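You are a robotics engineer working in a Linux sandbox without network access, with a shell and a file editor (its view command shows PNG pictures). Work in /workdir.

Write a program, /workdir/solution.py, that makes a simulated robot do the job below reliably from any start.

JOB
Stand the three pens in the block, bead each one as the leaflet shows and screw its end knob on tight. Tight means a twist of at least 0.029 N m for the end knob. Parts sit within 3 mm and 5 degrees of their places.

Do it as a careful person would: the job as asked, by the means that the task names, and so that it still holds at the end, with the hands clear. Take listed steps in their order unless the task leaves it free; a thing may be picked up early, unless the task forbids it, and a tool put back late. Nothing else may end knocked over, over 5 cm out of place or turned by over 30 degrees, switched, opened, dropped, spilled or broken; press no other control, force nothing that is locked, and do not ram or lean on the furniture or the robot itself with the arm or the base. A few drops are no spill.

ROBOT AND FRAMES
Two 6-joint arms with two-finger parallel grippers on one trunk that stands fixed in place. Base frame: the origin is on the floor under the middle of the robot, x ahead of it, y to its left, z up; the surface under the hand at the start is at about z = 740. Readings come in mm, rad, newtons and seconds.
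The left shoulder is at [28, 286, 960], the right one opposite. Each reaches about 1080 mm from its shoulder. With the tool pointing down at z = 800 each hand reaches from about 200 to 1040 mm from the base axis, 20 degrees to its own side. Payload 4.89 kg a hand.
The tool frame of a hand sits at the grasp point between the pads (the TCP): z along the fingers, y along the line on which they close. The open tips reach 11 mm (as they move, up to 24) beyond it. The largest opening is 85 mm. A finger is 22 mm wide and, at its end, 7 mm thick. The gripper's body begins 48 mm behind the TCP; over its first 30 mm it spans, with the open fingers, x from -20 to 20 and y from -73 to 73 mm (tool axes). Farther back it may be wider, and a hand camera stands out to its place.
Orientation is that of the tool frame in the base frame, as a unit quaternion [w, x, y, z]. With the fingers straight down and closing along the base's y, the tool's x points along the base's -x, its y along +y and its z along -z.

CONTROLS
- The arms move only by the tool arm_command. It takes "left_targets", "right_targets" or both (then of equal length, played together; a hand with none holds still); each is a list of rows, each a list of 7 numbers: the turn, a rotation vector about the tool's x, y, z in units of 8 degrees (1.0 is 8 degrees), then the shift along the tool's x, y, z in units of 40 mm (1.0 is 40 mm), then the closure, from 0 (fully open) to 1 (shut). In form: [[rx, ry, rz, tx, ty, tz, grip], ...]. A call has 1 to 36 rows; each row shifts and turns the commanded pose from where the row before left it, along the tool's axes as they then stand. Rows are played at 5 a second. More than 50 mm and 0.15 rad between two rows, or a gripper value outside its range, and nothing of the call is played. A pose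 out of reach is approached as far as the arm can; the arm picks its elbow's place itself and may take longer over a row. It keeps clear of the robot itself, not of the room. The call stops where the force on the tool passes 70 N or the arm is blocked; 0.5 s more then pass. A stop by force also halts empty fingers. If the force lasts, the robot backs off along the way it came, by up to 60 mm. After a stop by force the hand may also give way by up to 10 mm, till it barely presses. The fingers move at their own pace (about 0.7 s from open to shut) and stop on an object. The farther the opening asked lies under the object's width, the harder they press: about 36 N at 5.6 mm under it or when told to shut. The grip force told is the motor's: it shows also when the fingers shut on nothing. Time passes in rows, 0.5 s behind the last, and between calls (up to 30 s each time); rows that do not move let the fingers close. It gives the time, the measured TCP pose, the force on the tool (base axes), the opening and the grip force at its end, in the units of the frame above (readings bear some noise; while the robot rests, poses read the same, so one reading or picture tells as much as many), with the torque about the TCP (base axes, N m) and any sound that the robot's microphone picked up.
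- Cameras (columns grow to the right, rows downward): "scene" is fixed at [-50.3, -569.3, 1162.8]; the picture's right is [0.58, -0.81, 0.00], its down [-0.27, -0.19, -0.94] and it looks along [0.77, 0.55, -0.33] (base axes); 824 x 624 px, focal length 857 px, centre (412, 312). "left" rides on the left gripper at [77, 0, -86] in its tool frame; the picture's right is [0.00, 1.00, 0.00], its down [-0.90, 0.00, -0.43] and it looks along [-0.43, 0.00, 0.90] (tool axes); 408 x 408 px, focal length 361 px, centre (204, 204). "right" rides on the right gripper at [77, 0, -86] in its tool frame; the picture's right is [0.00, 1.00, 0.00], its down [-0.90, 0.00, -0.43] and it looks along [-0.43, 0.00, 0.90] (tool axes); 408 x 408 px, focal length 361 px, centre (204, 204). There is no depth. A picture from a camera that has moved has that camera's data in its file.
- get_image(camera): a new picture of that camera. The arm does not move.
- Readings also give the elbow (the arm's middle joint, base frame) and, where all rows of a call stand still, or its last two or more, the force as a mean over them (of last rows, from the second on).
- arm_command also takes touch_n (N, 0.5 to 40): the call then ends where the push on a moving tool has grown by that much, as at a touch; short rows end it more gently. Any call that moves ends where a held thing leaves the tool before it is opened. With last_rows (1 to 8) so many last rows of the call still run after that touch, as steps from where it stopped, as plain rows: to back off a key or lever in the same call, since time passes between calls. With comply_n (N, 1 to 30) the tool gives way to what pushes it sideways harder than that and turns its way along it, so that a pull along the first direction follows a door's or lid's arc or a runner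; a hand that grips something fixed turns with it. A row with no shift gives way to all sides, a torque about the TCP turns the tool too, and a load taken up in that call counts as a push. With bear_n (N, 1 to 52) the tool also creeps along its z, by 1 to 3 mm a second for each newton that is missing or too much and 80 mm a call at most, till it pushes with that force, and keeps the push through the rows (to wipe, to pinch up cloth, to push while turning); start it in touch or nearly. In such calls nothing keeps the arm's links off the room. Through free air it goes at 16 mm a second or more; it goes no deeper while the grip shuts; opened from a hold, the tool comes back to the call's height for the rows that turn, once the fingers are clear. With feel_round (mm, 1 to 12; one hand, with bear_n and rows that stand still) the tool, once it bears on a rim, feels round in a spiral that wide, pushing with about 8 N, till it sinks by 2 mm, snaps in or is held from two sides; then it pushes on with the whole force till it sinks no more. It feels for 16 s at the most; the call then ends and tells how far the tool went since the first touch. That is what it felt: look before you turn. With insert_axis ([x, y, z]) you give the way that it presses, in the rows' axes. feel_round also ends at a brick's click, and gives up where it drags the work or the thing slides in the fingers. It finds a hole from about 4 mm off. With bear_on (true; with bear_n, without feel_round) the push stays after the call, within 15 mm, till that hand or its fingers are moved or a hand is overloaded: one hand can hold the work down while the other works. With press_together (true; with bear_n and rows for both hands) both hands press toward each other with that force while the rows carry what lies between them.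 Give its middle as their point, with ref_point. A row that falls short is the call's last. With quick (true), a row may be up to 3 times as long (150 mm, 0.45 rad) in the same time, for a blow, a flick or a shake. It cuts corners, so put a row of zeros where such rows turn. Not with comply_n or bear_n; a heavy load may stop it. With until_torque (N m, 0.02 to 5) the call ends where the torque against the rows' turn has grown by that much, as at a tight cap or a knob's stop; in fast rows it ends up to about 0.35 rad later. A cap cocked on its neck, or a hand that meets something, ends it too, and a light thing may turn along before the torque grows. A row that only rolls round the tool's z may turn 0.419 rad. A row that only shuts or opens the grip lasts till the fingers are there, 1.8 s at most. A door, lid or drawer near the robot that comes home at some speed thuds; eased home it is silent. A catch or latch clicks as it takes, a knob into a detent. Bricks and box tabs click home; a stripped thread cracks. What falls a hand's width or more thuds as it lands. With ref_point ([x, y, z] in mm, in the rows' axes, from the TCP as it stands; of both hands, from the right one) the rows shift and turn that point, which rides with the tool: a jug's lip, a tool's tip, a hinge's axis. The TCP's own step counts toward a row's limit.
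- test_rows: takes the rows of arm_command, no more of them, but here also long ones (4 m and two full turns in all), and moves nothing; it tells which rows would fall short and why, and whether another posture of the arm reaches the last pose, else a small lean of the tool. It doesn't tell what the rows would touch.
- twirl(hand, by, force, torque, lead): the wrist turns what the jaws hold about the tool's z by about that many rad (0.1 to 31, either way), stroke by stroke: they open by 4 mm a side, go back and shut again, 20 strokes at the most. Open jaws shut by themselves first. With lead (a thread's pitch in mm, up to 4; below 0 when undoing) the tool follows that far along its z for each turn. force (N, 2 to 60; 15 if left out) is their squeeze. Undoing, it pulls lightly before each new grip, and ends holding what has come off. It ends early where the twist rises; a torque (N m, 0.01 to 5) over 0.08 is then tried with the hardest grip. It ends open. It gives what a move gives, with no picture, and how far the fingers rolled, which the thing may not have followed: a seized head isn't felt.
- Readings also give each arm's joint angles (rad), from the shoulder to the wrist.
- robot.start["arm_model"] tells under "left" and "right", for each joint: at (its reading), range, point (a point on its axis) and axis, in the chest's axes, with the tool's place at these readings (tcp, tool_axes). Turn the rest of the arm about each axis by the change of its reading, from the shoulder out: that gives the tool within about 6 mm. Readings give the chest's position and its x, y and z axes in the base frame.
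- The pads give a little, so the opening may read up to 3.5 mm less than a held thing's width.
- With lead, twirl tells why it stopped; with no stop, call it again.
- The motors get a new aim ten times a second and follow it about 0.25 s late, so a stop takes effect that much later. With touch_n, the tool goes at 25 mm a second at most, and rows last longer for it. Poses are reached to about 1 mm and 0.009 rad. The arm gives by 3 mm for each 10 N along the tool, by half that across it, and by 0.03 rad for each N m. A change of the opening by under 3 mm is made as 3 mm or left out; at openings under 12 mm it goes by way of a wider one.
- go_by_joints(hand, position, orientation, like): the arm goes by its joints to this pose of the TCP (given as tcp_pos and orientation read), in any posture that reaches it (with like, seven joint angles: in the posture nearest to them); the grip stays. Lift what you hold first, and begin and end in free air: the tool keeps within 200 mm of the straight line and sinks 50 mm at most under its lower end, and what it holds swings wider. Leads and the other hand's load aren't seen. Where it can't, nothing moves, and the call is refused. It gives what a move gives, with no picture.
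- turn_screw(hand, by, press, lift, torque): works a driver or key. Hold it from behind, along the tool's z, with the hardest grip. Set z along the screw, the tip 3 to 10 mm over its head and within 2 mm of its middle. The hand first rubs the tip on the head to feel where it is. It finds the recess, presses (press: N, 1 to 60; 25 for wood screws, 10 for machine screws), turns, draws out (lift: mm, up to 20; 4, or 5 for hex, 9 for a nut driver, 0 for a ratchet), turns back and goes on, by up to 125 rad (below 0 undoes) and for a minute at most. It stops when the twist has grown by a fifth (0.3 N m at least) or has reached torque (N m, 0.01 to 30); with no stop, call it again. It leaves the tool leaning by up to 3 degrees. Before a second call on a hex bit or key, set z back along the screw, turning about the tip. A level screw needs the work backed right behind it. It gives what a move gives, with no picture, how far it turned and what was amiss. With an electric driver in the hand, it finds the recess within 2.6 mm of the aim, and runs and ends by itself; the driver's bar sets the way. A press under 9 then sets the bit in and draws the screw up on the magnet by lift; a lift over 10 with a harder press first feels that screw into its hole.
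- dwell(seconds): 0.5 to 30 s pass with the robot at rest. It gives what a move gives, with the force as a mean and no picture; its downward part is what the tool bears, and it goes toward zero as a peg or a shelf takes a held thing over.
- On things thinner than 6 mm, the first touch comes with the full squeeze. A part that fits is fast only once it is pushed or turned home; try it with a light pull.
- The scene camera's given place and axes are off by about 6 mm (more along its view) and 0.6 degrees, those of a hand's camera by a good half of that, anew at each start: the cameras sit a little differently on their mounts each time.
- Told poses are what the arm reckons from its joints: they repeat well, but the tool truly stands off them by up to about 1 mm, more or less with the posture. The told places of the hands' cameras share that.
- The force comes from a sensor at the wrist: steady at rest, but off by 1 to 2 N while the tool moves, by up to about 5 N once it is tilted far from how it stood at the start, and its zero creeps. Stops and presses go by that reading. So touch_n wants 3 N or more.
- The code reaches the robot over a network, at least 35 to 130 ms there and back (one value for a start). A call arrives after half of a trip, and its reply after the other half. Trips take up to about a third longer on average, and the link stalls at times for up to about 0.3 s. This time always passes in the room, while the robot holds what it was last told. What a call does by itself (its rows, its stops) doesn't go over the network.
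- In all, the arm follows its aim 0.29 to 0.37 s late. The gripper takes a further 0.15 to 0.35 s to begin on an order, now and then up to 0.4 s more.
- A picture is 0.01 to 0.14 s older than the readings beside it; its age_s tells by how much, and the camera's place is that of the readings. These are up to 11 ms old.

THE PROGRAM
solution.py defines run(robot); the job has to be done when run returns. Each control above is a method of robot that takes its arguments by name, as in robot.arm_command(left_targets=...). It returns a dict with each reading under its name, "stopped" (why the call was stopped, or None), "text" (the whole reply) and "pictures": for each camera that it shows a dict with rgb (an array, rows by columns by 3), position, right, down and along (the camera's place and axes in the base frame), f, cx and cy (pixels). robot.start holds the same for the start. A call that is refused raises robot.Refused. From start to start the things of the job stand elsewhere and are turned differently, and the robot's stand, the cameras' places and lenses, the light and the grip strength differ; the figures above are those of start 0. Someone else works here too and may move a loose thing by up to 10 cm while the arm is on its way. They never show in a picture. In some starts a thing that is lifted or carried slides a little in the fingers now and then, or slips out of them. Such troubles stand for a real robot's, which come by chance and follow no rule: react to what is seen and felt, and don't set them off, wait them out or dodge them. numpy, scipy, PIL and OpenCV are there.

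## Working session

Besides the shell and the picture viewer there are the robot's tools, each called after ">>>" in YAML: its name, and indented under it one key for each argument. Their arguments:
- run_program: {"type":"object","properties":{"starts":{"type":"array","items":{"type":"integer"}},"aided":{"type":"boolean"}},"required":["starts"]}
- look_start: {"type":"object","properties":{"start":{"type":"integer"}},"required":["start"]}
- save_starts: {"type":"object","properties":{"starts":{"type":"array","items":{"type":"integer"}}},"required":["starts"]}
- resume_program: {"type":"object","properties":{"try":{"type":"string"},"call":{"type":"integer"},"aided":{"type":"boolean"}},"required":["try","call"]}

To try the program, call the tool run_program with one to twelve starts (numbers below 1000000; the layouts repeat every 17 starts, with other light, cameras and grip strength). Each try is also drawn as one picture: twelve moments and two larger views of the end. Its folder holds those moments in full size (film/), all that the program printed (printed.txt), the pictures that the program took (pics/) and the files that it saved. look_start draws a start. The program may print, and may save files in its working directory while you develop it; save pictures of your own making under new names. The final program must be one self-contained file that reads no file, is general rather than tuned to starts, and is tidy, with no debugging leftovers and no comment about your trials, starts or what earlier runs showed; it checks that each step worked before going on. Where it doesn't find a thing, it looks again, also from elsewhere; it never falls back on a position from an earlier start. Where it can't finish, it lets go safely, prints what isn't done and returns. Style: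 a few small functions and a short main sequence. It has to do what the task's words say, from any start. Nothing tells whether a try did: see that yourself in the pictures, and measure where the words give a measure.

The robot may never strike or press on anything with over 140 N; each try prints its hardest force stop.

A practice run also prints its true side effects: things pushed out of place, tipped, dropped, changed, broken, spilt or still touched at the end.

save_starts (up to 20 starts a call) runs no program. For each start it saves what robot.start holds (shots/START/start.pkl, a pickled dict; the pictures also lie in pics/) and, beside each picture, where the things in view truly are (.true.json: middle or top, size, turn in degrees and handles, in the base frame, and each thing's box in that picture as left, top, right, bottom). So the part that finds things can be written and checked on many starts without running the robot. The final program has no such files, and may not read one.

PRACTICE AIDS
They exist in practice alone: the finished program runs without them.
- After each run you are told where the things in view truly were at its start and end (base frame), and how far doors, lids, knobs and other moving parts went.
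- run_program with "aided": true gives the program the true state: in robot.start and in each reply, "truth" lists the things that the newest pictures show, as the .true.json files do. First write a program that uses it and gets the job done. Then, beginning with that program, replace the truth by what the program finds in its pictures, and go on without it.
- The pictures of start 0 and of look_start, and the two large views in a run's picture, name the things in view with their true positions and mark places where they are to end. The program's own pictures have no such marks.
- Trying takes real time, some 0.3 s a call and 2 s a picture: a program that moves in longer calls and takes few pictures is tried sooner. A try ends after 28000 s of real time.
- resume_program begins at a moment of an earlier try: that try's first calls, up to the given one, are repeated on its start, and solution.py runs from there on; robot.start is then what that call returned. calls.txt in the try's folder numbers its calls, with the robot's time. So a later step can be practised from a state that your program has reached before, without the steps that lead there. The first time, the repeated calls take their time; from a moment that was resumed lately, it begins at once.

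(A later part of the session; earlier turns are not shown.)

```bash
cd /workdir && cat src/c_find.py
```

```text
def grid(xs, ys, z=0.):
    x, y = np.meshgrid(xs, ys, indexing="ij")
    return np.stack([x, y, np.full(x.shape, z)], -1)


# ---------------------------------------------------------------- finding things on the table

CELL = 2.
PLAN = grid(np.arange(300, 1000, CELL), np.arange(-520, 520, CELL))


def mosaic(views, height):
    """The plane at this height seen from above, each place from the view that faces it best."""
    points = PLAN + height * UP
    facing = np.array([view.shows(points) * unit(view.eye - points)[..., 2] for view in views])
    best = facing.argmax(0)
    return sum(view.colours(points) * ((best == k) & (facing[k] > 0))[..., None] for k, view in enumerate(views))


def shifted(image, offset):
    return np.roll(image, tuple(-np.round(offset[:2] / CELL).astype(int)), (0, 1))


def best_match(score, headings, height):
    """The pose at which score(axes), a map over the plan, is highest, and that score."""
    peaks = []
    for heading in headings:
        values = score(turn(heading * UP))
        peaks.append((values.max(), values.argmax(), heading))
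    value, cell, heading = max(peaks)
    return Pose(PLAN.reshape(-1, 3)[cell] + height * UP, turn(heading * UP)), value


def find_block(views):
    """The middle of the block's top: three dark holes in a row, each ringed by walnut."""
    plan = mosaic(views, BLOCK_TOP)
    light, wood = cv2.blur(plan[..., 0], (3, 3)), likeness(cv2.blur(plan, (3, 3)), "walnut")
    ring = 11 * level(np.arange(0, 360, 45))
    dark = np.min([shifted(light, d) for d in ring], 0) - light
    holes = cv2.blur(np.sqrt(np.clip(dark, 0, 1.2) * np.mean([shifted(wood, d) for d in ring], 0)), (3, 3))
    block, score = best_match(lambda axes: np.prod([shifted(holes, axes @ d) for d in HOLES], 0),
                              np.arange(0, 180, 2), BLOCK_TOP)
    if score < .2:
        raise Trouble("the block is not in sight")
    return block


def hole_pixel(view, place):
    """Where the middle of an empty hole near this place is in the picture, or None."""
    patch = grid(*2 * [np.arange(-10, 10.1, .25)])
    ring = level(np.arange(0, 360, 15))
    light = cv2.blur(view.colours(place + patch)[..., 0], (25, 25))
    place = place + patch.reshape(-1, 3)[light.argmin()]
    for _ in range(4):
        wood = np.median(view.colours(place + 8.5 * ring)[:, 0])
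        dark = np.clip((.7 - np.exp(view.colours(place + patch)[..., 0] - wood)) / .2, 0, 1)
        dark *= np.linalg.norm(patch, axis=-1) < 7
        place = place + np.tensordot(dark, patch, 2) / (dark.sum() + 1e-9)
    if 70 < dark.sum() / 16 < 115 and view.shows(place + 8 * ring).all():
        return view.project(place)


def sight_holes(views, block):
    return [(view, hole, pixel) for view in views for hole in HOLES
            if (pixel := hole_pixel(view, block(hole))) is not None]


def calibrate(arm, views, block):
    """Fit the camera's mount and the block's pose to the holes as they are seen from several sides."""
    seen = sight_holes(views, block)

    def misfit(x):
        arm.mount = Pose(x[:3], turn(x[3:6]))
        pose = block.moved(x[6:9], x[9] * UP)
        return np.concatenate([view.project(pose(hole)) - pixel for view, hole, pixel in seen]
                              + [.2 * x / [2.5, 2.5, 4, .25, .25, .25, 9, 9, 1, 5]])
    x = least_squares(misfit, np.zeros(10), loss="soft_l1", f_scale=.3).x
    if len(seen) < 12 or np.median(abs(misfit(x)[:-10])) > .4:
        arm.mount = Pose((0, 0, 0))
        raise Trouble(f"the {arm.name} camera does not see the block's holes well")
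    return block.moved(x[6:9], x[9] * UP)


def heart_side(views, block):
    """The block's pose turned so that the heart faces its -y, which puts the leaflet's left pen at -x."""
    patch = grid(np.linspace(-5, 5, 5), np.linspace(-4, 4, 5)).reshape(-1, 3)[:, [0, 2, 1]] - [0, 35.5, 22]
    votes = []
    for pose in (block, block.moved(0, 180 * UP)):
        for view in views:
            spots = pose(np.array([patch, patch + 35 * X, patch - 35 * X]))
            if unit(view.eye - spots[0, 0]) @ -pose.y > .2 and view.shows(spots).all():
                heart, *beside = np.median(view.colours(spots)[..., 0], 1)
                votes.append((heart - min(beside) > .45) == (pose is block))
    if len(votes) < 2 or abs(np.mean(votes) - .5) < .2:
        raise Trouble("the block's heart is not in sight")
    return block if np.mean(votes) > .5 else block.moved(0, 180 * UP)


def find_mat(views):
    """The middle of the bead mat's top, from its narrow wooden rim."""
    warmth = mosaic(views, MAT_TOP)[..., 2]
    rim = cv2.blur(np.minimum(cv2.morphologyEx(warmth, cv2.MORPH_TOPHAT, np.ones((6, 6))), .2), (2, 2), anchor=(0, 0))
    marks = [np.array(d) * (MAT_SIZE - 5) / 2 for t in np.linspace(-.9, .9, 9)
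             for d in ((t, 1, 0), (t, -1, 0), (1, t, 0), (-1, t, 0))]
    mat, score = best_match(lambda axes: sum(shifted(rim, axes @ d) for d in marks) / len(marks),
                            np.arange(0, 180, 1.5), MAT_TOP)
    if score < .07:
        raise Trouble("the bead mat is not in sight")
    return mat


def find_barrel(views, colour, height):
    """The middle of a lying pen's barrel as it appears at this height, with its x along the pen."""
    like = cv2.blur(likeness(mosaic(views, height), colour), (3, 3))

    def score(axes):
        line = sum(shifted(like, axes[:, 0] * t) for t in np.linspace(-28, 28, 8)) / 8
        beside = np.maximum(shifted(line, 13 * axes[:, 1]), shifted(line, -13 * axes[:, 1]))
        return line - beside - .15 * (shifted(like, 40 * axes[:, 0]) + shifted(like, -40 * axes[:, 0]))
    barrel, score = best_match(score, np.arange(0, 180, 3), height)
    if score < .3:
        raise Trouble(f"the {colour} pen is not in sight")
    return barrel


def crossing(eyes, points):
    """The point nearest to the rays from these eyes through these points."""
    across = [np.eye(3) - np.outer(d, d) for d in unit(np.array(points) - eyes)]
    return np.linalg.solve(sum(across), sum(a @ eye for a, eye in zip(across, eyes)))


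def pointing(p, z):
    """A pose at p with this z and a level y."""
    return Pose(p, leaning(bearing(z), slant(z)) @ turn(bearing(z) * UP))


def pen_pieces(colour):
    return [(BARREL_SHAPE, colour), (ROD_SHAPE, KNOB), (CONE_SHAPE, KNOB)]


def sight_pen(views, colour):
    """A lying pen's rough pose (at its tip, z toward the rod) from high views."""
    barrel = find_barrel(views, colour, TABLE + 18)
    rod = np.outer(np.arange(COLLAR + 20, PEN_LENGTH - 5, 2), UP)
    ways = [pointing(barrel.p - np.mean(BARREL) * z, z) for z in (barrel.x, -barrel.x)]

    def shine(pen):
        return sum(np.median([likeness(view.colours(pen(rod + d * Y)), KNOB) for d in range(-6, 7)], 1).max()
                   for view in views if view.shows(pen(rod)).all())
    return max(ways, key=shine)


def measure_pen(views, colour, height):
    """A lying pen's pose from close views."""
    barrels = [find_barrel([view], colour, height) for view in views]
    half, middle = np.ptp(BARREL) / 2, np.mean(BARREL)
    a, b = (crossing([view.eye for view in views], [q.p + s * np.sign(q.x @ barrels[0].x) * q.x for q in barrels])
            for s in (-half, half))
    pen = pointing((a + b) / 2 - middle * unit(b - a), unit(b - a))
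    pen, _ = fit_outline(views, pen, [(BARREL_SHAPE, colour)], (3, 3, 3, 2, 2, 2), (10, 6, 4))
    (quality, pen), (other, _) = sorted(
        (fit_outline(views, way, pen_pieces(colour), (3, 3, 3, 2, 2, 2))[::-1]
         for way in (pen, pointing(pen(2 * middle * UP), -pen.z))), key=lambda fit: -fit[0])
    if quality < .45 or other > .85 * quality:
        raise Trouble(f"the {colour} pen is not seen clearly")
    return pointing(pen.p, pen.z)


def roundness(view, points, radius):
    """How well the picture's edges run round each of these points at this radius, from -1 to 1."""
    light = cv2.GaussianBlur(view.image[..., 0], (0, 0), .7)
    dx, dy = (cv2.Sobel(light, -1, *order, scale=1 / 8) for order in ((1, 0), (0, 1)))
    grain = np.dstack([dx * dx - dy * dy, 2 * dx * dy]) / (dx * dx + dy * dy + .006 ** 2)[..., None]
    headings = np.arange(0, 360, 20)[:, None]
    rim = view.project(points) + radius * view.f / view.told.local(points)[:, 2, None] * level(headings)[..., :2]
    return (view.read(rim, grain) * level(2 * headings)[..., :2]).sum(-1).mean(0)


def blob_scores(view, points):
    """For each kind of part, how much the view looks as if one had its middle at each of these points."""
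    middles = view.project(points)
    spokes = view.f / view.told.local(points)[:, 2, None] * level(np.arange(0, 360, 30))[:, None, :2]
    scores = {}
    for shape in set(SHAPES.values()):
        inside, limb, outside = (middles + spokes * (shape.width / 2 + d) for d in (-2.7, -.3, 3.3))
        ground = view.read(outside)
        steps = np.maximum(contrast(view.read(inside), ground), contrast(view.read(limb), ground))
        edge = 1 / np.mean(1 / (.01 + steps), 0)
        for kind in (kind for kind in SHAPES if SHAPES[kind] is shape):
            like = likeness(view.image, kind)
            spill = 0 if kind == "white" else view.read(outside, like).mean(0)
            scores[kind] = edge * (view.read(inside, like).mean(0) * (1 - spill)) ** 2
    for kind in ("white", "black"):
        scores[kind] *= np.clip(2.5 * roundness(view, points, SMALL.width / 2 - .5) - .6, 0, 1.5)
    return scores


def presence(views, kind, place):
    """How much the view that doubts it most looks as if a part of this kind were at this place."""
    return min(blob_scores(view, place[None])[kind][0] for view in views)


def spot_parts(views, ground, possible):
    """For each kind of part its likely places as (score, place). ground holds a point for each cell of the plan."""
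    points = ground + 7 * UP
    totals, seen = {kind: 0 for kind in SHAPES}, .5
    for view in views:
        shown = (cv2.erode(view.shows(points).astype("B"), np.ones((9, 9))) > 0) & possible
        seen = seen + shown
        for kind, values in blob_scores(view, points[shown]).items():
            score = np.zeros(shown.shape, "f")
            score[shown] = values
            totals[kind] += (score + cv2.dilate(score, np.ones((3, 3)))) / 2
    places = {}
    for kind, total in totals.items():
        score = total / seen
        peaks = (score == cv2.dilate(score, np.ones((11, 11)))) & (score > .015)
        places[kind] = sorted(zip(score[peaks], points[peaks]), key=lambda found: -found[0])[:6]
    return places


def bore_evidence(views, kind, centre, axes):
    """For each of these axes, how well dark mouths show where that would put the part's bore."""
    ring = level(np.arange(0, 360, 45))
    across = unit(np.cross(axes, (.01, .02, 1)))
    rings = ring[:, :1] * across[:, None] + ring[:, 1:2] * np.cross(axes, across)[:, None]
    evidence = 0
    for view, end in product(views, (-1,) if kind == KNOB else (-1, 1)):
        mouths = centre + end * SHAPES[kind].height / 2 * axes
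        facing = np.clip(end * axes @ unit(view.eye - centre) - .1, 0, .5) * 2
        inner, outer = (view.colours(mouths[:, None] + r * rings)[..., 0] for r in (1.1, 3.3))
        evidence += facing * (np.tanh((np.quantile(outer, .3, axis=1) - inner.mean(1)) / .5) - .2)
    return evidence / len(views)


def measure_part(views, kind, place):
    """The pose of a loose bead or knob near this place, its z along the bore, from close views."""
    shape = SHAPES[kind]
    blob = shape if shape in (SMALL, LARGE) else ball(shape.width / 2 + 1, 13)
    centre = fit_outline(views, Pose(place), [(blob, kind)], (3, 3, 3, 0, 0, 0), (10, 7, 4, 3))[0].p
    spiral = np.arange(6000)
    height = 1 - spiral / 3000
    axes = level(spiral * 137.508) * np.sqrt(1 - height ** 2)[:, None] + np.outer(height, UP)
    bore = axes[bore_evidence(views, kind, centre, axes).argmax()]
    starts = [pointing(centre, bore)]
    if blob is not shape:
        lying = product((90, 129) if kind == KNOB else (90,), range(0, 360 if kind == KNOB else 180, 30))
        starts += [pointing(centre, leaning(heading, tilt) @ UP) for tilt, heading in [(0, 0), *lying]]
    fits = []
    for start, roll in product(starts, (0, 15, 30, 45) if shape is HEXAGON else (0,)):
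        slack = (1, 1, 1) + 3 * (0 if blob is shape else 4 if shape is HEXAGON else .7,)
        pose, quality = fit_outline(views, start.moved(0, roll * start.z), [(shape, kind)], slack, (3, 3, 2, 2))
        fits.append((quality + .4 * bore_evidence(views, kind, pose.p, pose.z[None])[0], quality, pose))
    _, quality, pose = max(fits, key=lambda fit: fit[0])
    if quality < .4 or presence(views, kind, pose.p) < .02:
        raise Trouble(f"the {kind} part is not where it seemed to be")
    if kind != KNOB and pose.z[2] < 0:
        pose = pose.moved(0, 180 * pose.x)
    return pose


def measure_rod(views, seat, covered):
    """The pose of the pen that stands at this seat, from the rod above the height that beads cover."""
    def shine(points):
        sides = [[likeness(view.colours(points + d * view.told.x), KNOB) for d in (0, -2.6, 2.6)] for view in views]
        return np.mean([middle - (left + right) / 2 for middle, left, right in sides], 0)
    axes = unit(grid(*2 * [np.arange(-8, 8.1, .4)], PEN_LENGTH).reshape(-1, 3))
    bare = np.linspace(max(covered + 2, PEN_LENGTH - 25), PEN_LENGTH - 1, 8)
    axis = axes[shine(seat + axes[:, None] * bare[:, None]).mean(1).argmax()]
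    rod = Shape([(covered, ROD_RADIUS), (PEN_LENGTH, ROD_RADIUS)])
    pen, quality = fit_outline(views, pointing(seat, axis), [(rod, KNOB)], (.3, .3, .7, .4, .4, 0), (3, 2, 2))
    within, beyond = (shine(pen(np.outer(heights, UP))).mean() for heights in (bare, PEN_LENGTH + np.arange(7, 12)))
    if quality < .3 or within < .1 or beyond > .6 * within:
        raise Trouble("no pen is seen seated in the hole")
    return pen


def slippage(view, shape, pose):
    """How far a held part's outline is from where it was taken, and how clear that outline is."""
    shifts, scores = np.arange(-9, 9.1, .2), []
    for shift in shifts:
        _, pixels, normals = outline(view, pose.moved(shift * view.tool.x), shape)
        steps = contrast(view.read(pixels - 1.5 * normals), view.read(pixels + 1.5 * normals))
        scores.append(np.sum(np.minimum(steps, .4) * (view.read(pixels, view.free) > .99)))
    return shifts[np.argmax(scores)], max(scores)
```

```bash
cd /workdir && cat src/d_arm.py
```

```text
# ---------------------------------------------------------------- the arms

WIDE = 85.                                       # the fingers' largest opening
TIP = 24.                                        # how far the nearly shut fingers reach beyond the TCP
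EYE, SIGHT = np.array([77., 0, -86]), np.array([-.43, 0, .903])    # the hand camera, in the tool frame
Load = namedtuple("Load", "kind pose origin")    # a held part or pen ("pink pen"), its pose in the hand, where it lay
Posture = namedtuple("Posture", "reachable spin links")


def attitude(spin, tilt=0.):
    """Tool axes: the camera faces the heading spin, and the fingers lean that way by tilt."""
    return leaning(spin, -tilt) @ turn(spin * UP) @ np.diag([-1., 1, -1])


def box_points(*spans):
    """Points about 12 mm apart on the faces of a box given by its three spans."""
    points = np.array(list(product(*(np.linspace(a, b, int((b - a) / 12) + 2) for a, b in spans))))
    return points[np.isclose(points[..., None], np.array(spans)).any((1, 2))]


# The gripper's body, the box on its back, the camera and the wrist, each 3 mm oversize.
HAND = np.vstack([box_points((-23, 23), (-70, 70), (-88, -48)), box_points((-60, -33), (-21, 21), (-128, -82)),
                  box_points((61, 103), (-17, 17), (-123, -80)),
                  Shape([(z, 41 if z > -150 else 50) for z in range(-290, -80, 18)], 16).points])


class Arm:
    def __init__(self, robot, name, side):
        self.robot, self.name, self.side = robot, name, side
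        self.shoulder = np.array([60., 420. * side, 960.])
        self.home = Pose((330, 540 * side, 1060), attitude(0))
        self.mount = Pose((0, 0, 0))
        self.block = None                        # the block as this arm's own camera places it
        self.opening, self.load = WIDE, None
        self.note(robot.start)
        self.aim = self.pose

    def note(self, reply):
        w, *xyz = reply[f"{self.name}_orientation"]
        self.pose = Pose(reply[f"{self.name}_tcp_pos"], Rotation.from_quat([*xyz, w]).as_matrix())
        self.gap, self.twist = reply[f"{self.name}_finger_gap"], reply[f"{self.name}_ft_torque"][2]

    def outward(self, place):
        """The heading of the arm's plane when its wrist is over this place. The wrist rolls 170 either way from it."""
        d = place - self.shoulder
        return bearing(d) + self.side * np.degrees(np.arcsin(min(1, 134 / np.hypot(*d[:2]))))

    def posture(self, tool):
        """Whether the arm reaches a tool pose, about what spin the wrist's roll gives it, and the links as rods."""
        wrist = tool.p - 242 * tool.z
        heading = self.outward(wrist)
        out, across = level(heading), level(heading + 90)
        knuckle = unit(np.cross(tool.z, across))
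        roll = np.degrees(np.arctan2(-tool.y @ knuckle, -tool.x @ knuckle))
        forearm_end = wrist - 100 * knuckle + 127 * self.side * across
        u, v = (forearm_end - self.shoulder) @ out, forearm_end[2] - self.shoulder[2]
        span = np.hypot(u, v)
        rise = np.arctan2(v, u) + np.arccos(np.clip((425 ** 2 + span ** 2 - 392 ** 2) / (850 * span), -1, 1))
        elbow = self.shoulder + 425 * (np.cos(rise) * out + np.sin(rise) * UP)
        links = [(elbow - 150 * self.side * across, elbow, 65), (elbow, forearm_end, 45),
                 (forearm_end, wrist - 100 * knuckle, 48), (wrist - 120 * knuckle, wrist, 48),
                 (wrist - 20 * tool.z, tool(-105 * UP), 42), (tool(EYE - 14 * UP), tool(-100 * UP), 26)]
        return Posture(250 < span < 808 and abs(roll) < 160 and abs(tool.z @ across) < .93, heading + roll, links)

    def reaches(self, tool):
        return self.posture(tool).reachable

    def line(self, start, end, step=45.):
        """The poses of a straight move that keeps to the wrist's range of roll."""
        ends = []
        for tool in (start, end):
            lean = unit(np.cross(tool.z, UP)) * slant(-tool.z)
            spin, near = bearing(-turn(-lean) @ tool.x), self.posture(tool).spin
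            ends.append(np.r_[tool.p, lean, near + (spin - near + 180) % 360 - 180])
        d = ends[1] - ends[0]
        count = int(max(np.linalg.norm(d[:3]) / step, (np.linalg.norm(d[3:6]) + abs(d[6])) / 8)) + 1
        return [Pose(q[:3], turn(q[3:6]) @ attitude(q[6])) for q in np.linspace(*ends, count + 1)[1:]]

    def play(self, path, **options):
        """Move through these poses. Tells whether the touch or twist that the options ask for ended the move."""
        rows = [[*rotation_vector(a.axes.T @ b.axes) / 8, *a.local(b.p) / 40, 1 - self.opening / WIDE]
                for a, b in zip([self.aim] + path, path)]
        for first in range(0, len(rows), 36):
            targets = {f"{self.name}_targets": np.array(rows[first:first + 36]).tolist()}
            reply = self.robot.arm_command(**targets, **options)
            self.note(reply)
            if stopped := reply["stopped"]:
                self.aim = self.pose
                if not (options and "asked" in stopped):
                    raise Trouble(f"the {self.name} arm {stopped}")
                return True
        miss, skew = self.pose.p - path[-1].p, rotation_vector(self.pose.axes @ path[-1].axes.T)
        share = 1 if np.linalg.norm(miss) > 1.5 else .35
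        self.aim = path[-1].moved(share * miss, share * skew)
        return False

    def go(self, *stops):
        """Move straight from pose to pose, come to rest, and make up for a miss at the end."""
        for _ in range(3):
            path = [q for a, b in zip((self.aim,) + stops, stops) for q in self.line(a, b)]
            self.play(path + 2 * path[-1:])
            if np.linalg.norm(self.pose.p - stops[-1].p) <= 1.5:
                return
            stops = stops[-1:]
        raise Trouble(f"the {self.name} arm falls short")

    def feel(self, tool, step, force=3):
        """Creep to a pose. Tells whether a touch ended the move early."""
        return self.play(self.line(self.aim, tool, step), touch_n=force)

    def lift(self, height):
        self.go(self.aim.moved(height * UP))

    def grip(self, opening):
        self.opening = opening
        self.note(self.robot.arm_command(**{f"{self.name}_targets": [6 * [0.] + [1 - opening / WIDE]]}))

    def release(self, opening):
        self.grip(opening)
        self.load = None

    def snap(self):
        return View(self.robot.get_image(camera=self.name)["pictures"][self.name], self)


def arms_apart(first, second):
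    """The least gap between two postures' links."""
    a, b = (np.array([(*p, radius) for start, end, radius in posture.links for p in np.linspace(start, end, 12)])
            for posture in (first, second))
    return (np.linalg.norm(a[:, None, :3] - b[:, :3], axis=2) - a[:, None, 3] - b[:, 3]).min()


# ---------------------------------------------------------------- what stands where

def box_distance(points, pose, low, high):
    q = pose.local(points)
    q = np.maximum(np.array(low) - q, q - np.array(high))
    return np.linalg.norm(np.maximum(q, 0), axis=-1) + np.minimum(q.max(-1), 0)


def stack_height(beads):
    """How far above the pen's tip these beads end."""
    return COLLAR + sum(SHAPES[kind].height for kind in beads)


class Scene:
    """What is known of the table, and moves that keep clear of it."""

    def __init__(self, robot):
        self.arms = [Arm(robot, "left", 1), Arm(robot, "right", -1)]
        self.block = self.mat = None
        self.back = np.inf                       # beyond this x the leaflet leans back
        self.cradles = []                        # the poses of the pens as they lay in the rack
        self.lying = {}                          # pen colour: pose
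        self.filled = set()                      # the colours of the pens that were put into their holes
        self.standing = {}                       # pen colour: the parts seen on it so far
        self.tight = set()                       # the colours of the pens whose knobs were felt to be tight
        self.loose = {kind: [] for kind in SHAPES}    # likely places as (score, place), the best first

    def other(self, arm):
        return self.arms[arm is self.arms[0]]

    def seat(self, colour, arm=None):
        """Where this pen's tip stands in the block."""
        return (arm and arm.block or self.block)(HOLES[list(LEAFLET).index(colour)] - DEPTH * UP)

    def left_over(self, kind):
        """How many parts of a kind still lie loose."""
        taken = [part for parts in self.standing.values() for part in parts]
        taken += [arm.load.kind for arm in self.arms if arm.load]
        return (len(LEAFLET) if kind == KNOB else 1) - taken.count(kind)

    def ground(self, points, margin=0.):
        """The height of the table, mat or block under these points, each grown by the margin."""
        def within(pose, size):
            return (abs(pose.local(points)[..., :2]) < size[:2] / 2 + margin).all(-1)
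        return np.select([within(self.block, BLOCK_SIZE), within(self.mat, MAT_SIZE - 10 - 4 * margin),
                          within(self.mat, MAT_SIZE)], [BLOCK_TOP, MAT_TOP, TABLE + MAT_SIZE[2]], TABLE)

    def room(self, points, but=None, fixed=False):
        """How far each point is from the things on the table, but for the one lying at a given place."""
        gaps = [box_distance(points, self.block, BLOCK_SIZE * (-.5, -.5, -1), BLOCK_SIZE * (.5, .5, 0)),
                box_distance(points, self.mat, -MAT_SIZE / 2, MAT_SIZE / 2) + 99 * (points[..., 2] > MAT_TOP - 1),
                (self.back - points[..., 0]) * .94 + (points[..., 2] - TABLE) * .34]
        gaps += [box_distance(points, pen, (low, -27, near), (20, 27, far))
                 for pen in self.cradles for low, near, far in ((15, 0, 101), (-3, 17, 25), (-3, 72, 80))]
        for pen in self.lying.values():
            if but is None or np.linalg.norm(pen.p - but) > 15:
                gaps.append(box_distance(points, pen, 5 * UP, PEN_LENGTH * UP) - 6)
        for colour in self.filled:
            gaps.append(box_distance(points, Pose(self.seat(colour)), 0 * UP, (PEN_LENGTH - 3) * UP) - 13)
        for kind in [] if fixed else SHAPES:
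            gaps += [np.linalg.norm(points - place, axis=-1) - SHAPES[kind].width / 2 - 2.5
                     for _, place in self.loose[kind][:self.left_over(kind)]
                     if but is None or np.linalg.norm(place - but) > 9]
        return np.min(gaps, 0)

    def clearance(self, tool, opening, but=None, load=None):
        """The hand's least gap to the things on the table, and its least height over the ground."""
        finger = finger_points(opening)
        points = [HAND, finger, finger * (1, -1, 1)]
        if load and load.kind not in SHAPES:
            points.append(load.pose(np.outer(np.arange(0, PEN_LENGTH + 1, 5), UP)))
        points = tool(np.vstack(points))
        return self.room(points, but).min(), (points[:, 2] - self.ground(points, 2)).min()

    def overhead(self, arm, tool):
        """The pose right above this one in which the hand and its load pass over the pens."""
        hang = TIP + 3 if slant(-tool.z) < 25 and not (arm.load and arm.load.kind not in SHAPES) else 70
        return tool.moved(max(0, SEAT + PEN_LENGTH + 15 + hang - tool.p[2]) * UP)

    def can_visit(self, arm, tool):
        return arm.reaches(tool) and arm.reaches(self.overhead(arm, tool))

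    def travel(self, arm, tool):
        """Bring a hand to a pose, rising on the way no more than it has to."""
        ends = (arm.aim, tool)
        for height in np.linspace(min(end.p[2] for end in ends), max(self.overhead(arm, end).p[2] for end in ends), 6):
            first, last = (end.moved(max(0, height - end.p[2]) * UP) for end in ends)
            if self.mat is None or all(min(self.clearance(q, arm.opening, load=arm.load)) > 6 and arm.reaches(q)
                                       for q in arm.line(first, last, 12)):
                break
        arm.go(first, last, tool)

    def park(self, arm):
        if np.linalg.norm(arm.aim.p - arm.home.p) > 10:
            arm.go(self.overhead(arm, arm.aim), arm.home)

    def call(self, arm):
        """Make way for this arm."""
        self.park(self.other(arm))
        return arm

    def viewpoint(self, arm, target, spin, distance, tilt=0):
        """A clear pose from which the camera faces the target, as (cost, pose), or None."""
        for more, lean in sorted(product((0, 40, 80, 130), (0, 12, 24, 36, 48)), key=lambda m: m[0] + 3 * m[1]):
            axes = leaning(bearing(target - arm.shoulder), -lean) @ attitude(spin, tilt)
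            tool = Pose(target - axes @ (EYE + (distance + more) * SIGHT), axes)
            sight = target + np.outer(np.arange(30, 120, 8), unit(tool(EYE) - target))
            if (self.can_visit(arm, tool) and (self.ground(sight, 7) < sight[:, 2]).all()
                    and min(self.clearance(tool, arm.opening, load=arm.load)) > 5):
                return more + 3 * lean, tool

    def look_around(self, arm, target, distance):
        """Three pictures of a place from sides as far apart as may be."""
        spins = arm.outward(target) + np.arange(-150, 151, 30)
        options = [(spin, *found) for spin in spins if (found := self.viewpoint(arm, target, spin, distance))]
        if len(options) < 3:
            raise Trouble(f"the {arm.name} hand can't get a look at {np.round(target)}")
        best = min(combinations(options, 3), key=lambda three: sum(
            cost + 25 * abs(spin - arm.outward(target)) / 150 for spin, cost, _ in three) / 400
            + np.linalg.norm(sum(level(spin) for spin, _, _ in three)))
        views = []
        for _, _, tool in best:
            self.travel(arm, tool)
            views.append(arm.snap())
        return views

    def notice(self, views):
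        """Bring the likely places of loose parts up to date where these pictures show the table."""
        ground = PLAN + self.ground(PLAN)[..., None] * UP
        for kind, found in spot_parts(views, ground, self.room(ground + 8 * UP, fixed=True) > 5).items():
            def shown(place):
                return sum(view.shows(place + 12 * level(np.arange(0, 360, 90))).all() for view in views) > 1
            kept = [old for old in self.loose[kind]
                    if not shown(old[1]) and all(np.linalg.norm(old[1] - new[1]) > 15 for new in found)]
            self.loose[kind] = sorted(kept + found, key=lambda entry: -entry[0])

    def forget(self, kind, place):
        self.loose[kind] = [entry for entry in self.loose[kind] if np.linalg.norm(entry[1] - place) > 12]

    def remember(self, kind, place):
        self.forget(kind, place)
        self.loose[kind].insert(0, (1., place))
```

```bash
cd /workdir && cat src/e_job.py
```

```text
# ---------------------------------------------------------------- getting one's bearings

def overview(scene, round_):
    """Pictures of the whole table from high up; each round takes them from other places."""
    views, swing = [], (0, 1, -1)[round_ % 3]
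    for arm, columns in zip(scene.arms, ((290, 50), (-300, -90))):
        scene.call(arm).release(WIDE)
        for y, (x, tilt) in zip(np.repeat(columns, 2), ((520, -20), (750, -5), (750, -5), (520, -20))):
            axes = attitude(30 * swing, tilt)
            scene.travel(arm, Pose((x, y + 50 * swing, TABLE + 5) - axes @ (EYE + 400 * SIGHT), axes))
            views.append(arm.snap())
    return views


def study_block(scene, arm, earlier):
    """Look at the block from all round, to learn the camera's mount and just where the holes are."""
    views = []
    outward = scene.call(arm).outward(scene.block.p)
    first = outward - 150 + (bearing(scene.block.y) - outward + 150) % 45
    for k, spin in enumerate(np.arange(first, outward + 150, 45)):
        if found := scene.viewpoint(arm, scene.block.p, spin, 215, tilt=(12, -12)[k % 2]):
            scene.travel(arm, found[1])
            views.append(arm.snap())
    own = views + [view for view in earlier if view.arm is arm]
    arm.block = calibrate(arm, own, calibrate(arm, own, scene.block))
    return views


def survey(scene, round_):
    """Find the block, the mat, the pens that still lie and the loose parts."""
    views = overview(scene, round_)
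    if not scene.filled:
        scene.block, scene.mat = find_block(views), find_mat(views)
        corners = np.array(list(product((-.5, .5), repeat=3)))
        scene.back = np.vstack([scene.block(corners * BLOCK_SIZE), scene.mat(corners * MAT_SIZE)])[:, 0].max() + 25
        close = [view for arm in scene.arms[::-1] for view in study_block(scene, arm, views)]
        for arm in scene.arms:
            scene.block = arm.block = heart_side(views + close, arm.block)
    scene.mat = find_mat(views)
    scene.lying = {colour: sight_pen(views, colour) for colour in LEAFLET if colour not in scene.standing}
    scene.cradles = scene.cradles or [pen.moved((TABLE + 21 - pen.p[2]) * UP) for pen in scene.lying.values()]
    scene.notice(views)


# ---------------------------------------------------------------- taking and putting down

def open_width(kind):
    return SHAPES[kind].width + 12 if kind in SHAPES else 28.


def take(scene, arm, kind, pose, tool):
    """Close the fingers on the part or pen at this pose with the given grasp."""
    scene.travel(arm, tool.moved(30 * UP))
    arm.grip(open_width(kind))
    view = arm.snap()
    if kind in SHAPES:
        there, width = presence([view], kind, pose.p) > .015, SHAPES[kind].width
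    else:
        barrel = pose(np.outer(np.linspace(20, 70, 11), UP))
        there, width = np.median(likeness(view.colours(barrel), kind.split()[0])) > .15, BARREL_SHAPE.width
    if not there:
        raise Trouble(f"the {kind} has moved")
    if arm.feel(tool, 4) and arm.pose.p[2] > tool.p[2] + 2.5:
        raise Trouble(f"the fingers touched something on the way to the {kind}")
    arm.grip(0)
    if not width - 2.5 < arm.gap < width + 4:
        arm.release(open_width(kind))
        raise Trouble(f"the fingers did not close on the {kind}")
    held = arm.pose.inverse() @ pose
    arm.load = Load(kind, Pose(held.p * (1, 0, 1) if kind in SHAPES else held.p, held.axes), pose)


def check_grip(arm, view):
    """Make sure that the load still sits in the fingers as it was taken; follow a pen that has slid."""
    kind, held, _ = arm.load
    if kind in SHAPES:
        if abs(slippage(view, SHAPES[kind], view.tool @ held)[0]) > 1.3:
            raise Trouble(f"the {kind} part has slid in the fingers")
        return
    pen, quality = fit_outline([view], view.tool @ held, pen_pieces(kind.split()[0]), (3, .3, 3, .3, 3, 0),
                               (20, 12, 7, 4, 3, 2, 2), view.tool.axes)
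    if quality < .2:
        raise Trouble(f"the {kind} is not seen in the fingers")
    arm.load = arm.load._replace(pose=view.tool.inverse() @ pen)


def righting_tilt(kind, held):
    """The hand's tilt that brings a part held like this nearest to upright, and how far it then still leans."""
    tilts = np.arange(-58, 37, 2.)
    upward = -np.sin(np.radians(tilts)) * held.z[0] - np.cos(np.radians(tilts)) * held.z[2]
    upward = upward if kind == KNOB else abs(upward)
    return tilts[upward.argmax()], np.degrees(np.arccos(min(1, upward.max())))


def resting_place(scene, arm, taker):
    """A tool pose that rests the held part on the mat within the taker's reach, as upright as the hand can turn it."""
    kind, held, _ = arm.load
    spots = scene.mat(grid(*(np.linspace(-1, 1, 11) * (size / 2 - 28) for size in MAT_SIZE[:2]), 8).reshape(-1, 3))
    spots = [spot for spot in spots[np.argsort(-scene.room(spots))]
             if scene.can_visit(taker, Pose(spot + 25 * unit(spot - taker.shoulder), attitude(0)))][:30]
    for share, spot, spin in product((1, .8, .5, 0), spots, (0, 45, -45, 90, -90, 135, -135)):
        axes = attitude(arm.outward(spot) + spin, share * righting_tilt(kind, held)[0])
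        tool = Pose(spot - axes @ held.p, axes)
        if scene.can_visit(arm, tool) and scene.clearance(tool, open_width(kind))[0] > 2:
            return tool.moved(-min(1, scene.clearance(tool, arm.gap)[1]) * UP)
    raise Trouble(f"there is no free spot for the {kind} part")


def set_down(scene, arm, taker):
    """Put a held part on the mat, or a held pen back where it lay."""
    kind, held, origin = arm.load
    tool = resting_place(scene, arm, taker) if kind in SHAPES else origin @ held.inverse()
    scene.travel(arm, tool.moved(25 * UP))
    arm.go(tool.moved(10 * UP))
    arm.feel(tool.moved(-6 * UP), 1.2)
    arm.lift(1)
    arm.release(open_width(kind))
    arm.lift(30)
    if kind in SHAPES:
        scene.remember(kind, tool(held.p))


def withdraw(scene):
    """Put down what is held, let go and park both hands, the one that came from above first."""
    for arm in sorted(scene.arms, key=lambda arm: slant(-arm.aim.z)):
        if arm.load and arm.gap > 6:
            arm.go(scene.overhead(arm, arm.aim))
            set_down(scene, scene.call(arm), arm)
        arm.release(max(arm.opening, min(WIDE, arm.gap + 14)))
        if slant(-arm.aim.z) > 45 and arm.reaches(back := arm.aim.moved(-70 * arm.aim.z)):
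            arm.go(back)
        scene.park(arm)


# ---------------------------------------------------------------- pens

PEN_GRASP = 54.                                  # from the tip


def pen_placement(scene, arm, colour, held):
    """The best tool pose in which a pen held like this stands in its hole, or None."""
    options = []
    for short, spin in product((4, 10, 16), range(0, 360, 15)):
        tool = Pose(scene.seat(colour, arm) + short * UP, turn(spin * UP)) @ held.inverse()
        if scene.can_visit(arm, tool) and min(scene.clearance(tool, open_width("pen"))) > 2:
            options.append((short + abs(arm.posture(tool).spin - arm.outward(tool.p)) / 20, tool))
    return min(options, key=lambda option: option[0], default=(0, None))[1]


def pen_grasp(scene, arm, colour, pen):
    """A grasp of the lying pen, slanted toward its tip, from which the hand can also stand it up, or None."""
    for tilt, flip in product((30, 20, 40), (0, 180)):
        axes = turn((slant(pen.z) - 90) * pen.y) @ attitude(bearing(pen.z), -tilt) @ turn(flip * UP)
        tool = Pose(pen(PEN_GRASP * UP) - 17 * axes[:, 2], axes)
        shortfall = max(0, 1 - scene.clearance(tool, open_width("pen"))[1])
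        tool = tool.moved(shortfall * UP)
        if (shortfall < 8.5 and scene.can_visit(arm, tool) and scene.clearance(tool, open_width("pen"), pen.p)[0] > 0
                and pen_placement(scene, arm, colour, tool.inverse() @ pen)):
            return tool


def fetch_pen(scene, colour):
    """Lift a lying pen with a hand that can stand it up; returns that arm."""
    scene.filled.discard(colour)
    for arm in sorted(scene.arms, key=lambda arm: np.linalg.norm(scene.lying[colour].p - arm.shoulder)):
        middle = scene.lying[colour](np.mean(BARREL) * UP)
        scene.call(arm).release(WIDE)
        pen = scene.lying[colour] = measure_pen(scene.look_around(arm, middle, 220), colour, middle[2])
        if tool := pen_grasp(scene, arm, colour, pen):
            take(scene, arm, f"{colour} pen", pen, tool)
            del scene.lying[colour]
            arm.lift(30)
            return arm
    raise Trouble(f"neither hand can take the {colour} pen")


def stand_pen(scene, colour):
    arm = fetch_pen(scene, colour)
    for _ in range(4):
        taken = arm.load.pose
        if not (tool := pen_placement(scene, arm, colour, taken)):
            break
        scene.travel(arm, tool.moved((DEPTH + 12) * UP))
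        view = arm.snap()
        check_grip(arm, view)
        if np.linalg.norm(arm.load.pose.p - taken.p) > 2:
            continue
        if hole_pixel(view, scene.seat(colour, arm) + DEPTH * UP) is None:
            raise Trouble(f"the hole for the {colour} pen is not where it was")
        if not arm.feel(tool, 3, force=8) or (arm.pose @ arm.load.pose).p[2] < BLOCK_TOP - BARREL[0] - 8:
            scene.filled.add(colour)
            arm.release(18)
            arm.grip(open_width("pen"))
            return arm.go(scene.overhead(arm, arm.aim))
        arm.go(tool.moved((DEPTH + 12) * UP))
    raise Trouble(f"the {colour} pen does not go into its hole")


def look_at_pen(scene, arm, colour):
    """Pictures of a standing pen's top from three sides."""
    return scene.look_around(scene.call(arm), scene.seat(colour, arm) + PEN_LENGTH * UP, 146)


def check_pen(scene, colour):
    if colour not in scene.filled:
        raise Trouble(f"the {colour} pen is not in the block")
    arm = min(scene.arms, key=lambda arm: np.linalg.norm(arm.aim.p - scene.seat(colour)))
    arm = nearest_arm(scene, scene.seat(colour) + PEN_LENGTH * UP, arm)
    measure_rod(look_at_pen(scene, arm, colour), scene.seat(colour, arm), COLLAR)
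    scene.standing[colour] = []


# ---------------------------------------------------------------- beads and knobs

def nearest_arm(scene, place, wanted):
    """The wanted arm if it can work at this place, else the other."""
    reach = Pose(place + 15 * unit(place - wanted.shoulder), attitude(wanted.outward(place)))
    return wanted if scene.can_visit(wanted, reach) else scene.other(wanted)


def worker_for(scene, colour):
    return nearest_arm(scene, scene.seat(colour) + PEN_LENGTH * UP, scene.arms[1])


def part_grasp(scene, arm, kind, part):
    """The best grasp of a loose part from straight above, or None."""
    shape, options = SHAPES[kind], []
    upright = slant(part.z) < 25
    bottom = part(shape.points)[:, 2].min()
    first = bearing(part.x) if upright else bearing(part.z)
    for spin, offset in product(np.arange(0, 360, 15), (0, 3, -3, 6, -6)):
        axes = attitude(first + spin)
        tool = Pose(part.p + offset * axes[:, 0] + (bottom + TIP + 1.5 - part.p[2]) * UP, axes)
        if not scene.can_visit(arm, tool):
            continue
        room, height = scene.clearance(tool, open_width(kind), but=part.p)
        if room < 0 or height < -1.5:
            continue
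        tool = tool.moved(max(0, 1.2 - height) * UP)
        cost = max(0, 8 - room) + max(0, 1.2 - height) + abs(arm.posture(tool).spin - arm.outward(tool.p) - 100) / 200
        if upright:
            cost += 1.5 * abs(offset) + 4 * (shape is HEXAGON and spin % 60 != 30)
        else:
            tilt, leaning_still = righting_tilt(kind, tool.inverse() @ part)
            cost += leaning_still + 2 * abs(offset + 6 * np.sign(tilt))
        options.append((cost, tool))
    return min(options, key=lambda option: option[0], default=(0, None))[1]


def locate(scene, kind, wanted):
    """Find a loose part of this kind at close range; returns the arm that saw it and its pose."""
    for _ in range(4):
        if not scene.loose[kind]:
            break
        place = scene.loose[kind][0][1]
        arm = scene.call(nearest_arm(scene, place, wanted))
        arm.release(WIDE)
        views = scene.look_around(arm, place, 170)
        scene.notice(views)
        near = [p for _, p in scene.loose[kind] if np.linalg.norm(p - place) < 25]
        if near:
            try:
                part = measure_part(views, kind, near[0])
                scene.remember(kind, part.p)
                return arm, part
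            except Trouble:
                scene.forget(kind, near[0])
    raise Trouble(f"no loose {kind} part is found")


def fetch_part(scene, worker, kind):
    """Get an upright part into the worker's hand, first standing it up or handing it over where that is needed."""
    for round_ in range(7):
        arm, part = locate(scene, kind, worker)
        if not (tool := part_grasp(scene, arm, kind, part)):
            arm = scene.call(scene.other(arm))
            if not (tool := part_grasp(scene, arm, kind, part)):
                raise Trouble(f"there is no room to take the {kind} part")
        take(scene, arm, kind, part, tool)
        scene.forget(kind, part.p)
        arm.lift(30)
        if arm is worker and slant(part.z) < 6 + round_ and abs(arm.load.pose.p[0]) < 2:
            return
        set_down(scene, arm, worker)
    raise Trouble(f"the {kind} part will not stand upright")


def thread_part(scene, colour, kind):
    """Lower a bead or knob over the pen's rod, and let go of it there."""
    arm, depth = worker_for(scene, colour), 5 if kind == KNOB else 16
    fetch_part(scene, arm, kind)
    for nudge in ((0, 0, 0), (0, 0, 0), (1, 0, 0), (-1, 0, 0), (0, 1, 0), (0, -1, 0), (2, 0, 0), (-2, 0, 0)):
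        views = look_at_pen(scene, arm, colour)
        check_grip(arm, views[-1])
        pen = measure_rod(views, scene.seat(colour, arm), stack_height(scene.standing[colour]))
        mouth = arm.load.pose.p + SHAPES[kind].height / 2 * UP + np.array(nudge) * (.7 if kind == KNOB else 1.4)
        axes = attitude(arm.outward(pen.p) + 140)
        start, end = (Pose(pen((PEN_LENGTH + d) * UP) - axes @ mouth, axes) for d in (4, -depth))
        arm.go(start.moved(6 * UP))
        arm.go(start)
        arm.feel(end, 1.5)
        if arm.pose.p[2] < end.p[2] + depth / 2:
            arm.release(open_width(kind))
            return arm.go(scene.overhead(arm, arm.aim))
        arm.lift(12)
    raise Trouble(f"the {kind} part does not go onto the {colour} pen")


def part_on_pen(scene, arm, colour, kind):
    """Where this part is seen on top of the pen's other beads."""
    below = [part for part in scene.standing[colour] if part != kind]
    place = scene.seat(colour, arm) + (stack_height(below) + SHAPES[kind].height / 2) * UP
    part = measure_part(look_at_pen(scene, arm, colour), kind, place)
    if (abs(part.p - place) > (6, 6, 4)).any():
        raise Trouble(f"the {kind} part does not sit on the {colour} pen")
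    return part


def check_part(scene, colour, kind):
    part_on_pen(scene, worker_for(scene, colour), colour, kind)
    scene.standing[colour].append(kind)


# ---------------------------------------------------------------- screwing

def barrel_hold(scene, colour):
    """The arm that turns this pen's knob, and the roomiest pose in which the other holds the barrel."""
    options = []
    for worker in scene.arms:
        helper, top = scene.other(worker), scene.seat(colour) + (PEN_LENGTH + 20) * UP
        poses = [Pose(top, attitude(worker.outward(top) + spin)) for spin in range(-140, 141, 40)]
        if not all(scene.can_visit(worker, pose) for pose in poses):
            continue
        postures = [worker.posture(pose) for pose in poses + worker.line(worker.home, poses[-1].moved(50 * UP))]
        for side, skew in product((90, -90), (0, 8, -8, 16, -16)):
            axes = attitude(bearing(scene.block.x) + side + skew, 56)
            tool = Pose(scene.seat(colour, helper) + 59 * UP - 17 * axes[:, 2], axes)
            if scene.can_visit(helper, tool) and scene.can_visit(helper, tool.moved(-70 * tool.z)):
                apart = min(arms_apart(helper.posture(tool), posture) for posture in postures)
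                if apart > 0:
                    options.append((min(apart, 25) - abs(skew) / 3 + 5 * (worker is worker_for(scene, colour)), worker, tool))
    if not options:
        raise Trouble(f"no hand can hold the {colour} pen while the other turns")
    return max(options, key=lambda option: option[0])[1:]


def turn_tight(arm):
    """Turn the held knob stroke by stroke until it bears well over the twist asked. Ends with open fingers."""
    start = arm.aim

    def turned():
        return arm.posture(start).spin - arm.posture(arm.aim).spin
    for _ in range(18):
        free = arm.twist
        if arm.play([start.moved(0, -angle * UP) for angle in range(20, 261, 20)], until_torque=2 * TIGHT):
            for angle in np.arange(turned() + 6, min(turned() + 50, 290), 6):
                if free - arm.twist > 2.8 * TIGHT:
                    break
                arm.play([start.moved(0, -angle * UP)])
        strained = arm.twist
        arm.release(22)
        arm.aim = arm.pose
        if arm.twist - strained > 2 * TIGHT:
            return
        arm.play([start.moved(0, -angle * UP) for angle in np.linspace(turned(), 0, int(turned() / 20) + 2)[1:]])
        arm.grip(0)
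        if arm.gap < 9:
            raise Trouble("the knob is no longer in the fingers")
    raise Trouble("the knob does not come tight")


def screw_knob(scene, colour):
    worker, hold = barrel_hold(scene, colour)
    knob = part_on_pen(scene, worker, colour, KNOB)
    helper = scene.call(scene.other(worker))
    helper.grip(30)
    scene.travel(helper, hold.moved(-70 * hold.z))
    if helper.feel(hold, 5, force=6):
        raise Trouble(f"the fingers touched something on the way to the {colour} pen")
    tool = Pose(knob.p + 19.5 * UP, attitude(worker.outward(knob.p) + 140))
    take(scene, worker, KNOB, knob, tool)
    worker.load = None
    worker.go(worker.aim.moved((scene.seat(colour, worker) - knob.p) * (1, 1, 0)))
    helper.grip(0)
    if abs(helper.gap - BARREL_SHAPE.width) > 2.5:
        raise Trouble(f"the fingers did not close on the {colour} pen")
    turn_tight(worker)
    scene.tight.add(colour)
    withdraw(scene)


def check_knob(scene, colour):
    if colour not in scene.tight:
        raise Trouble(f"the {colour} pen's knob is not tight")
    part_on_pen(scene, worker_for(scene, colour), colour, KNOB)


# ---------------------------------------------------------------- the job

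def achieve(scene, step, check, *what):
    """Do a step and check it. After a mishap, clear the hands, look at everything anew and try again."""
    for round_ in range(6):
        try:
            if round_:
                withdraw(scene)
                with suppress(Trouble):
                    check(scene, *what)
                    return True
            if round_ or not scene.cradles:
                survey(scene, round_)
            step(scene, *what)
            check(scene, *what)
            return True
        except Exception as mishap:
            print(f"Mishap: {mishap}")
    return False


def steps():
    """The job in the leaflet's order, as (words, step, check, pen colour, ...)."""
    for colour in LEAFLET:
        yield f"stand the {colour} pen in the block", stand_pen, check_pen, colour
    for layer, (colour, beads) in product(range(3), LEAFLET.items()):
        yield f"thread the {beads[layer]} bead on the {colour} pen", thread_part, check_part, colour, beads[layer]
    for colour in LEAFLET:
        yield f"put a knob on the {colour} pen", thread_part, check_part, colour, KNOB
        yield f"screw the {colour} pen's knob tight", screw_knob, check_knob, colour


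def run(robot):
    scene, given_up = Scene(robot), set()
    for words, step, check, colour, *part in steps():
        if colour in given_up or not achieve(scene, step, check, colour, *part):
            given_up.add(colour)
            print(f"Not done: {words}.")
    with suppress(Trouble):
        withdraw(scene)
```

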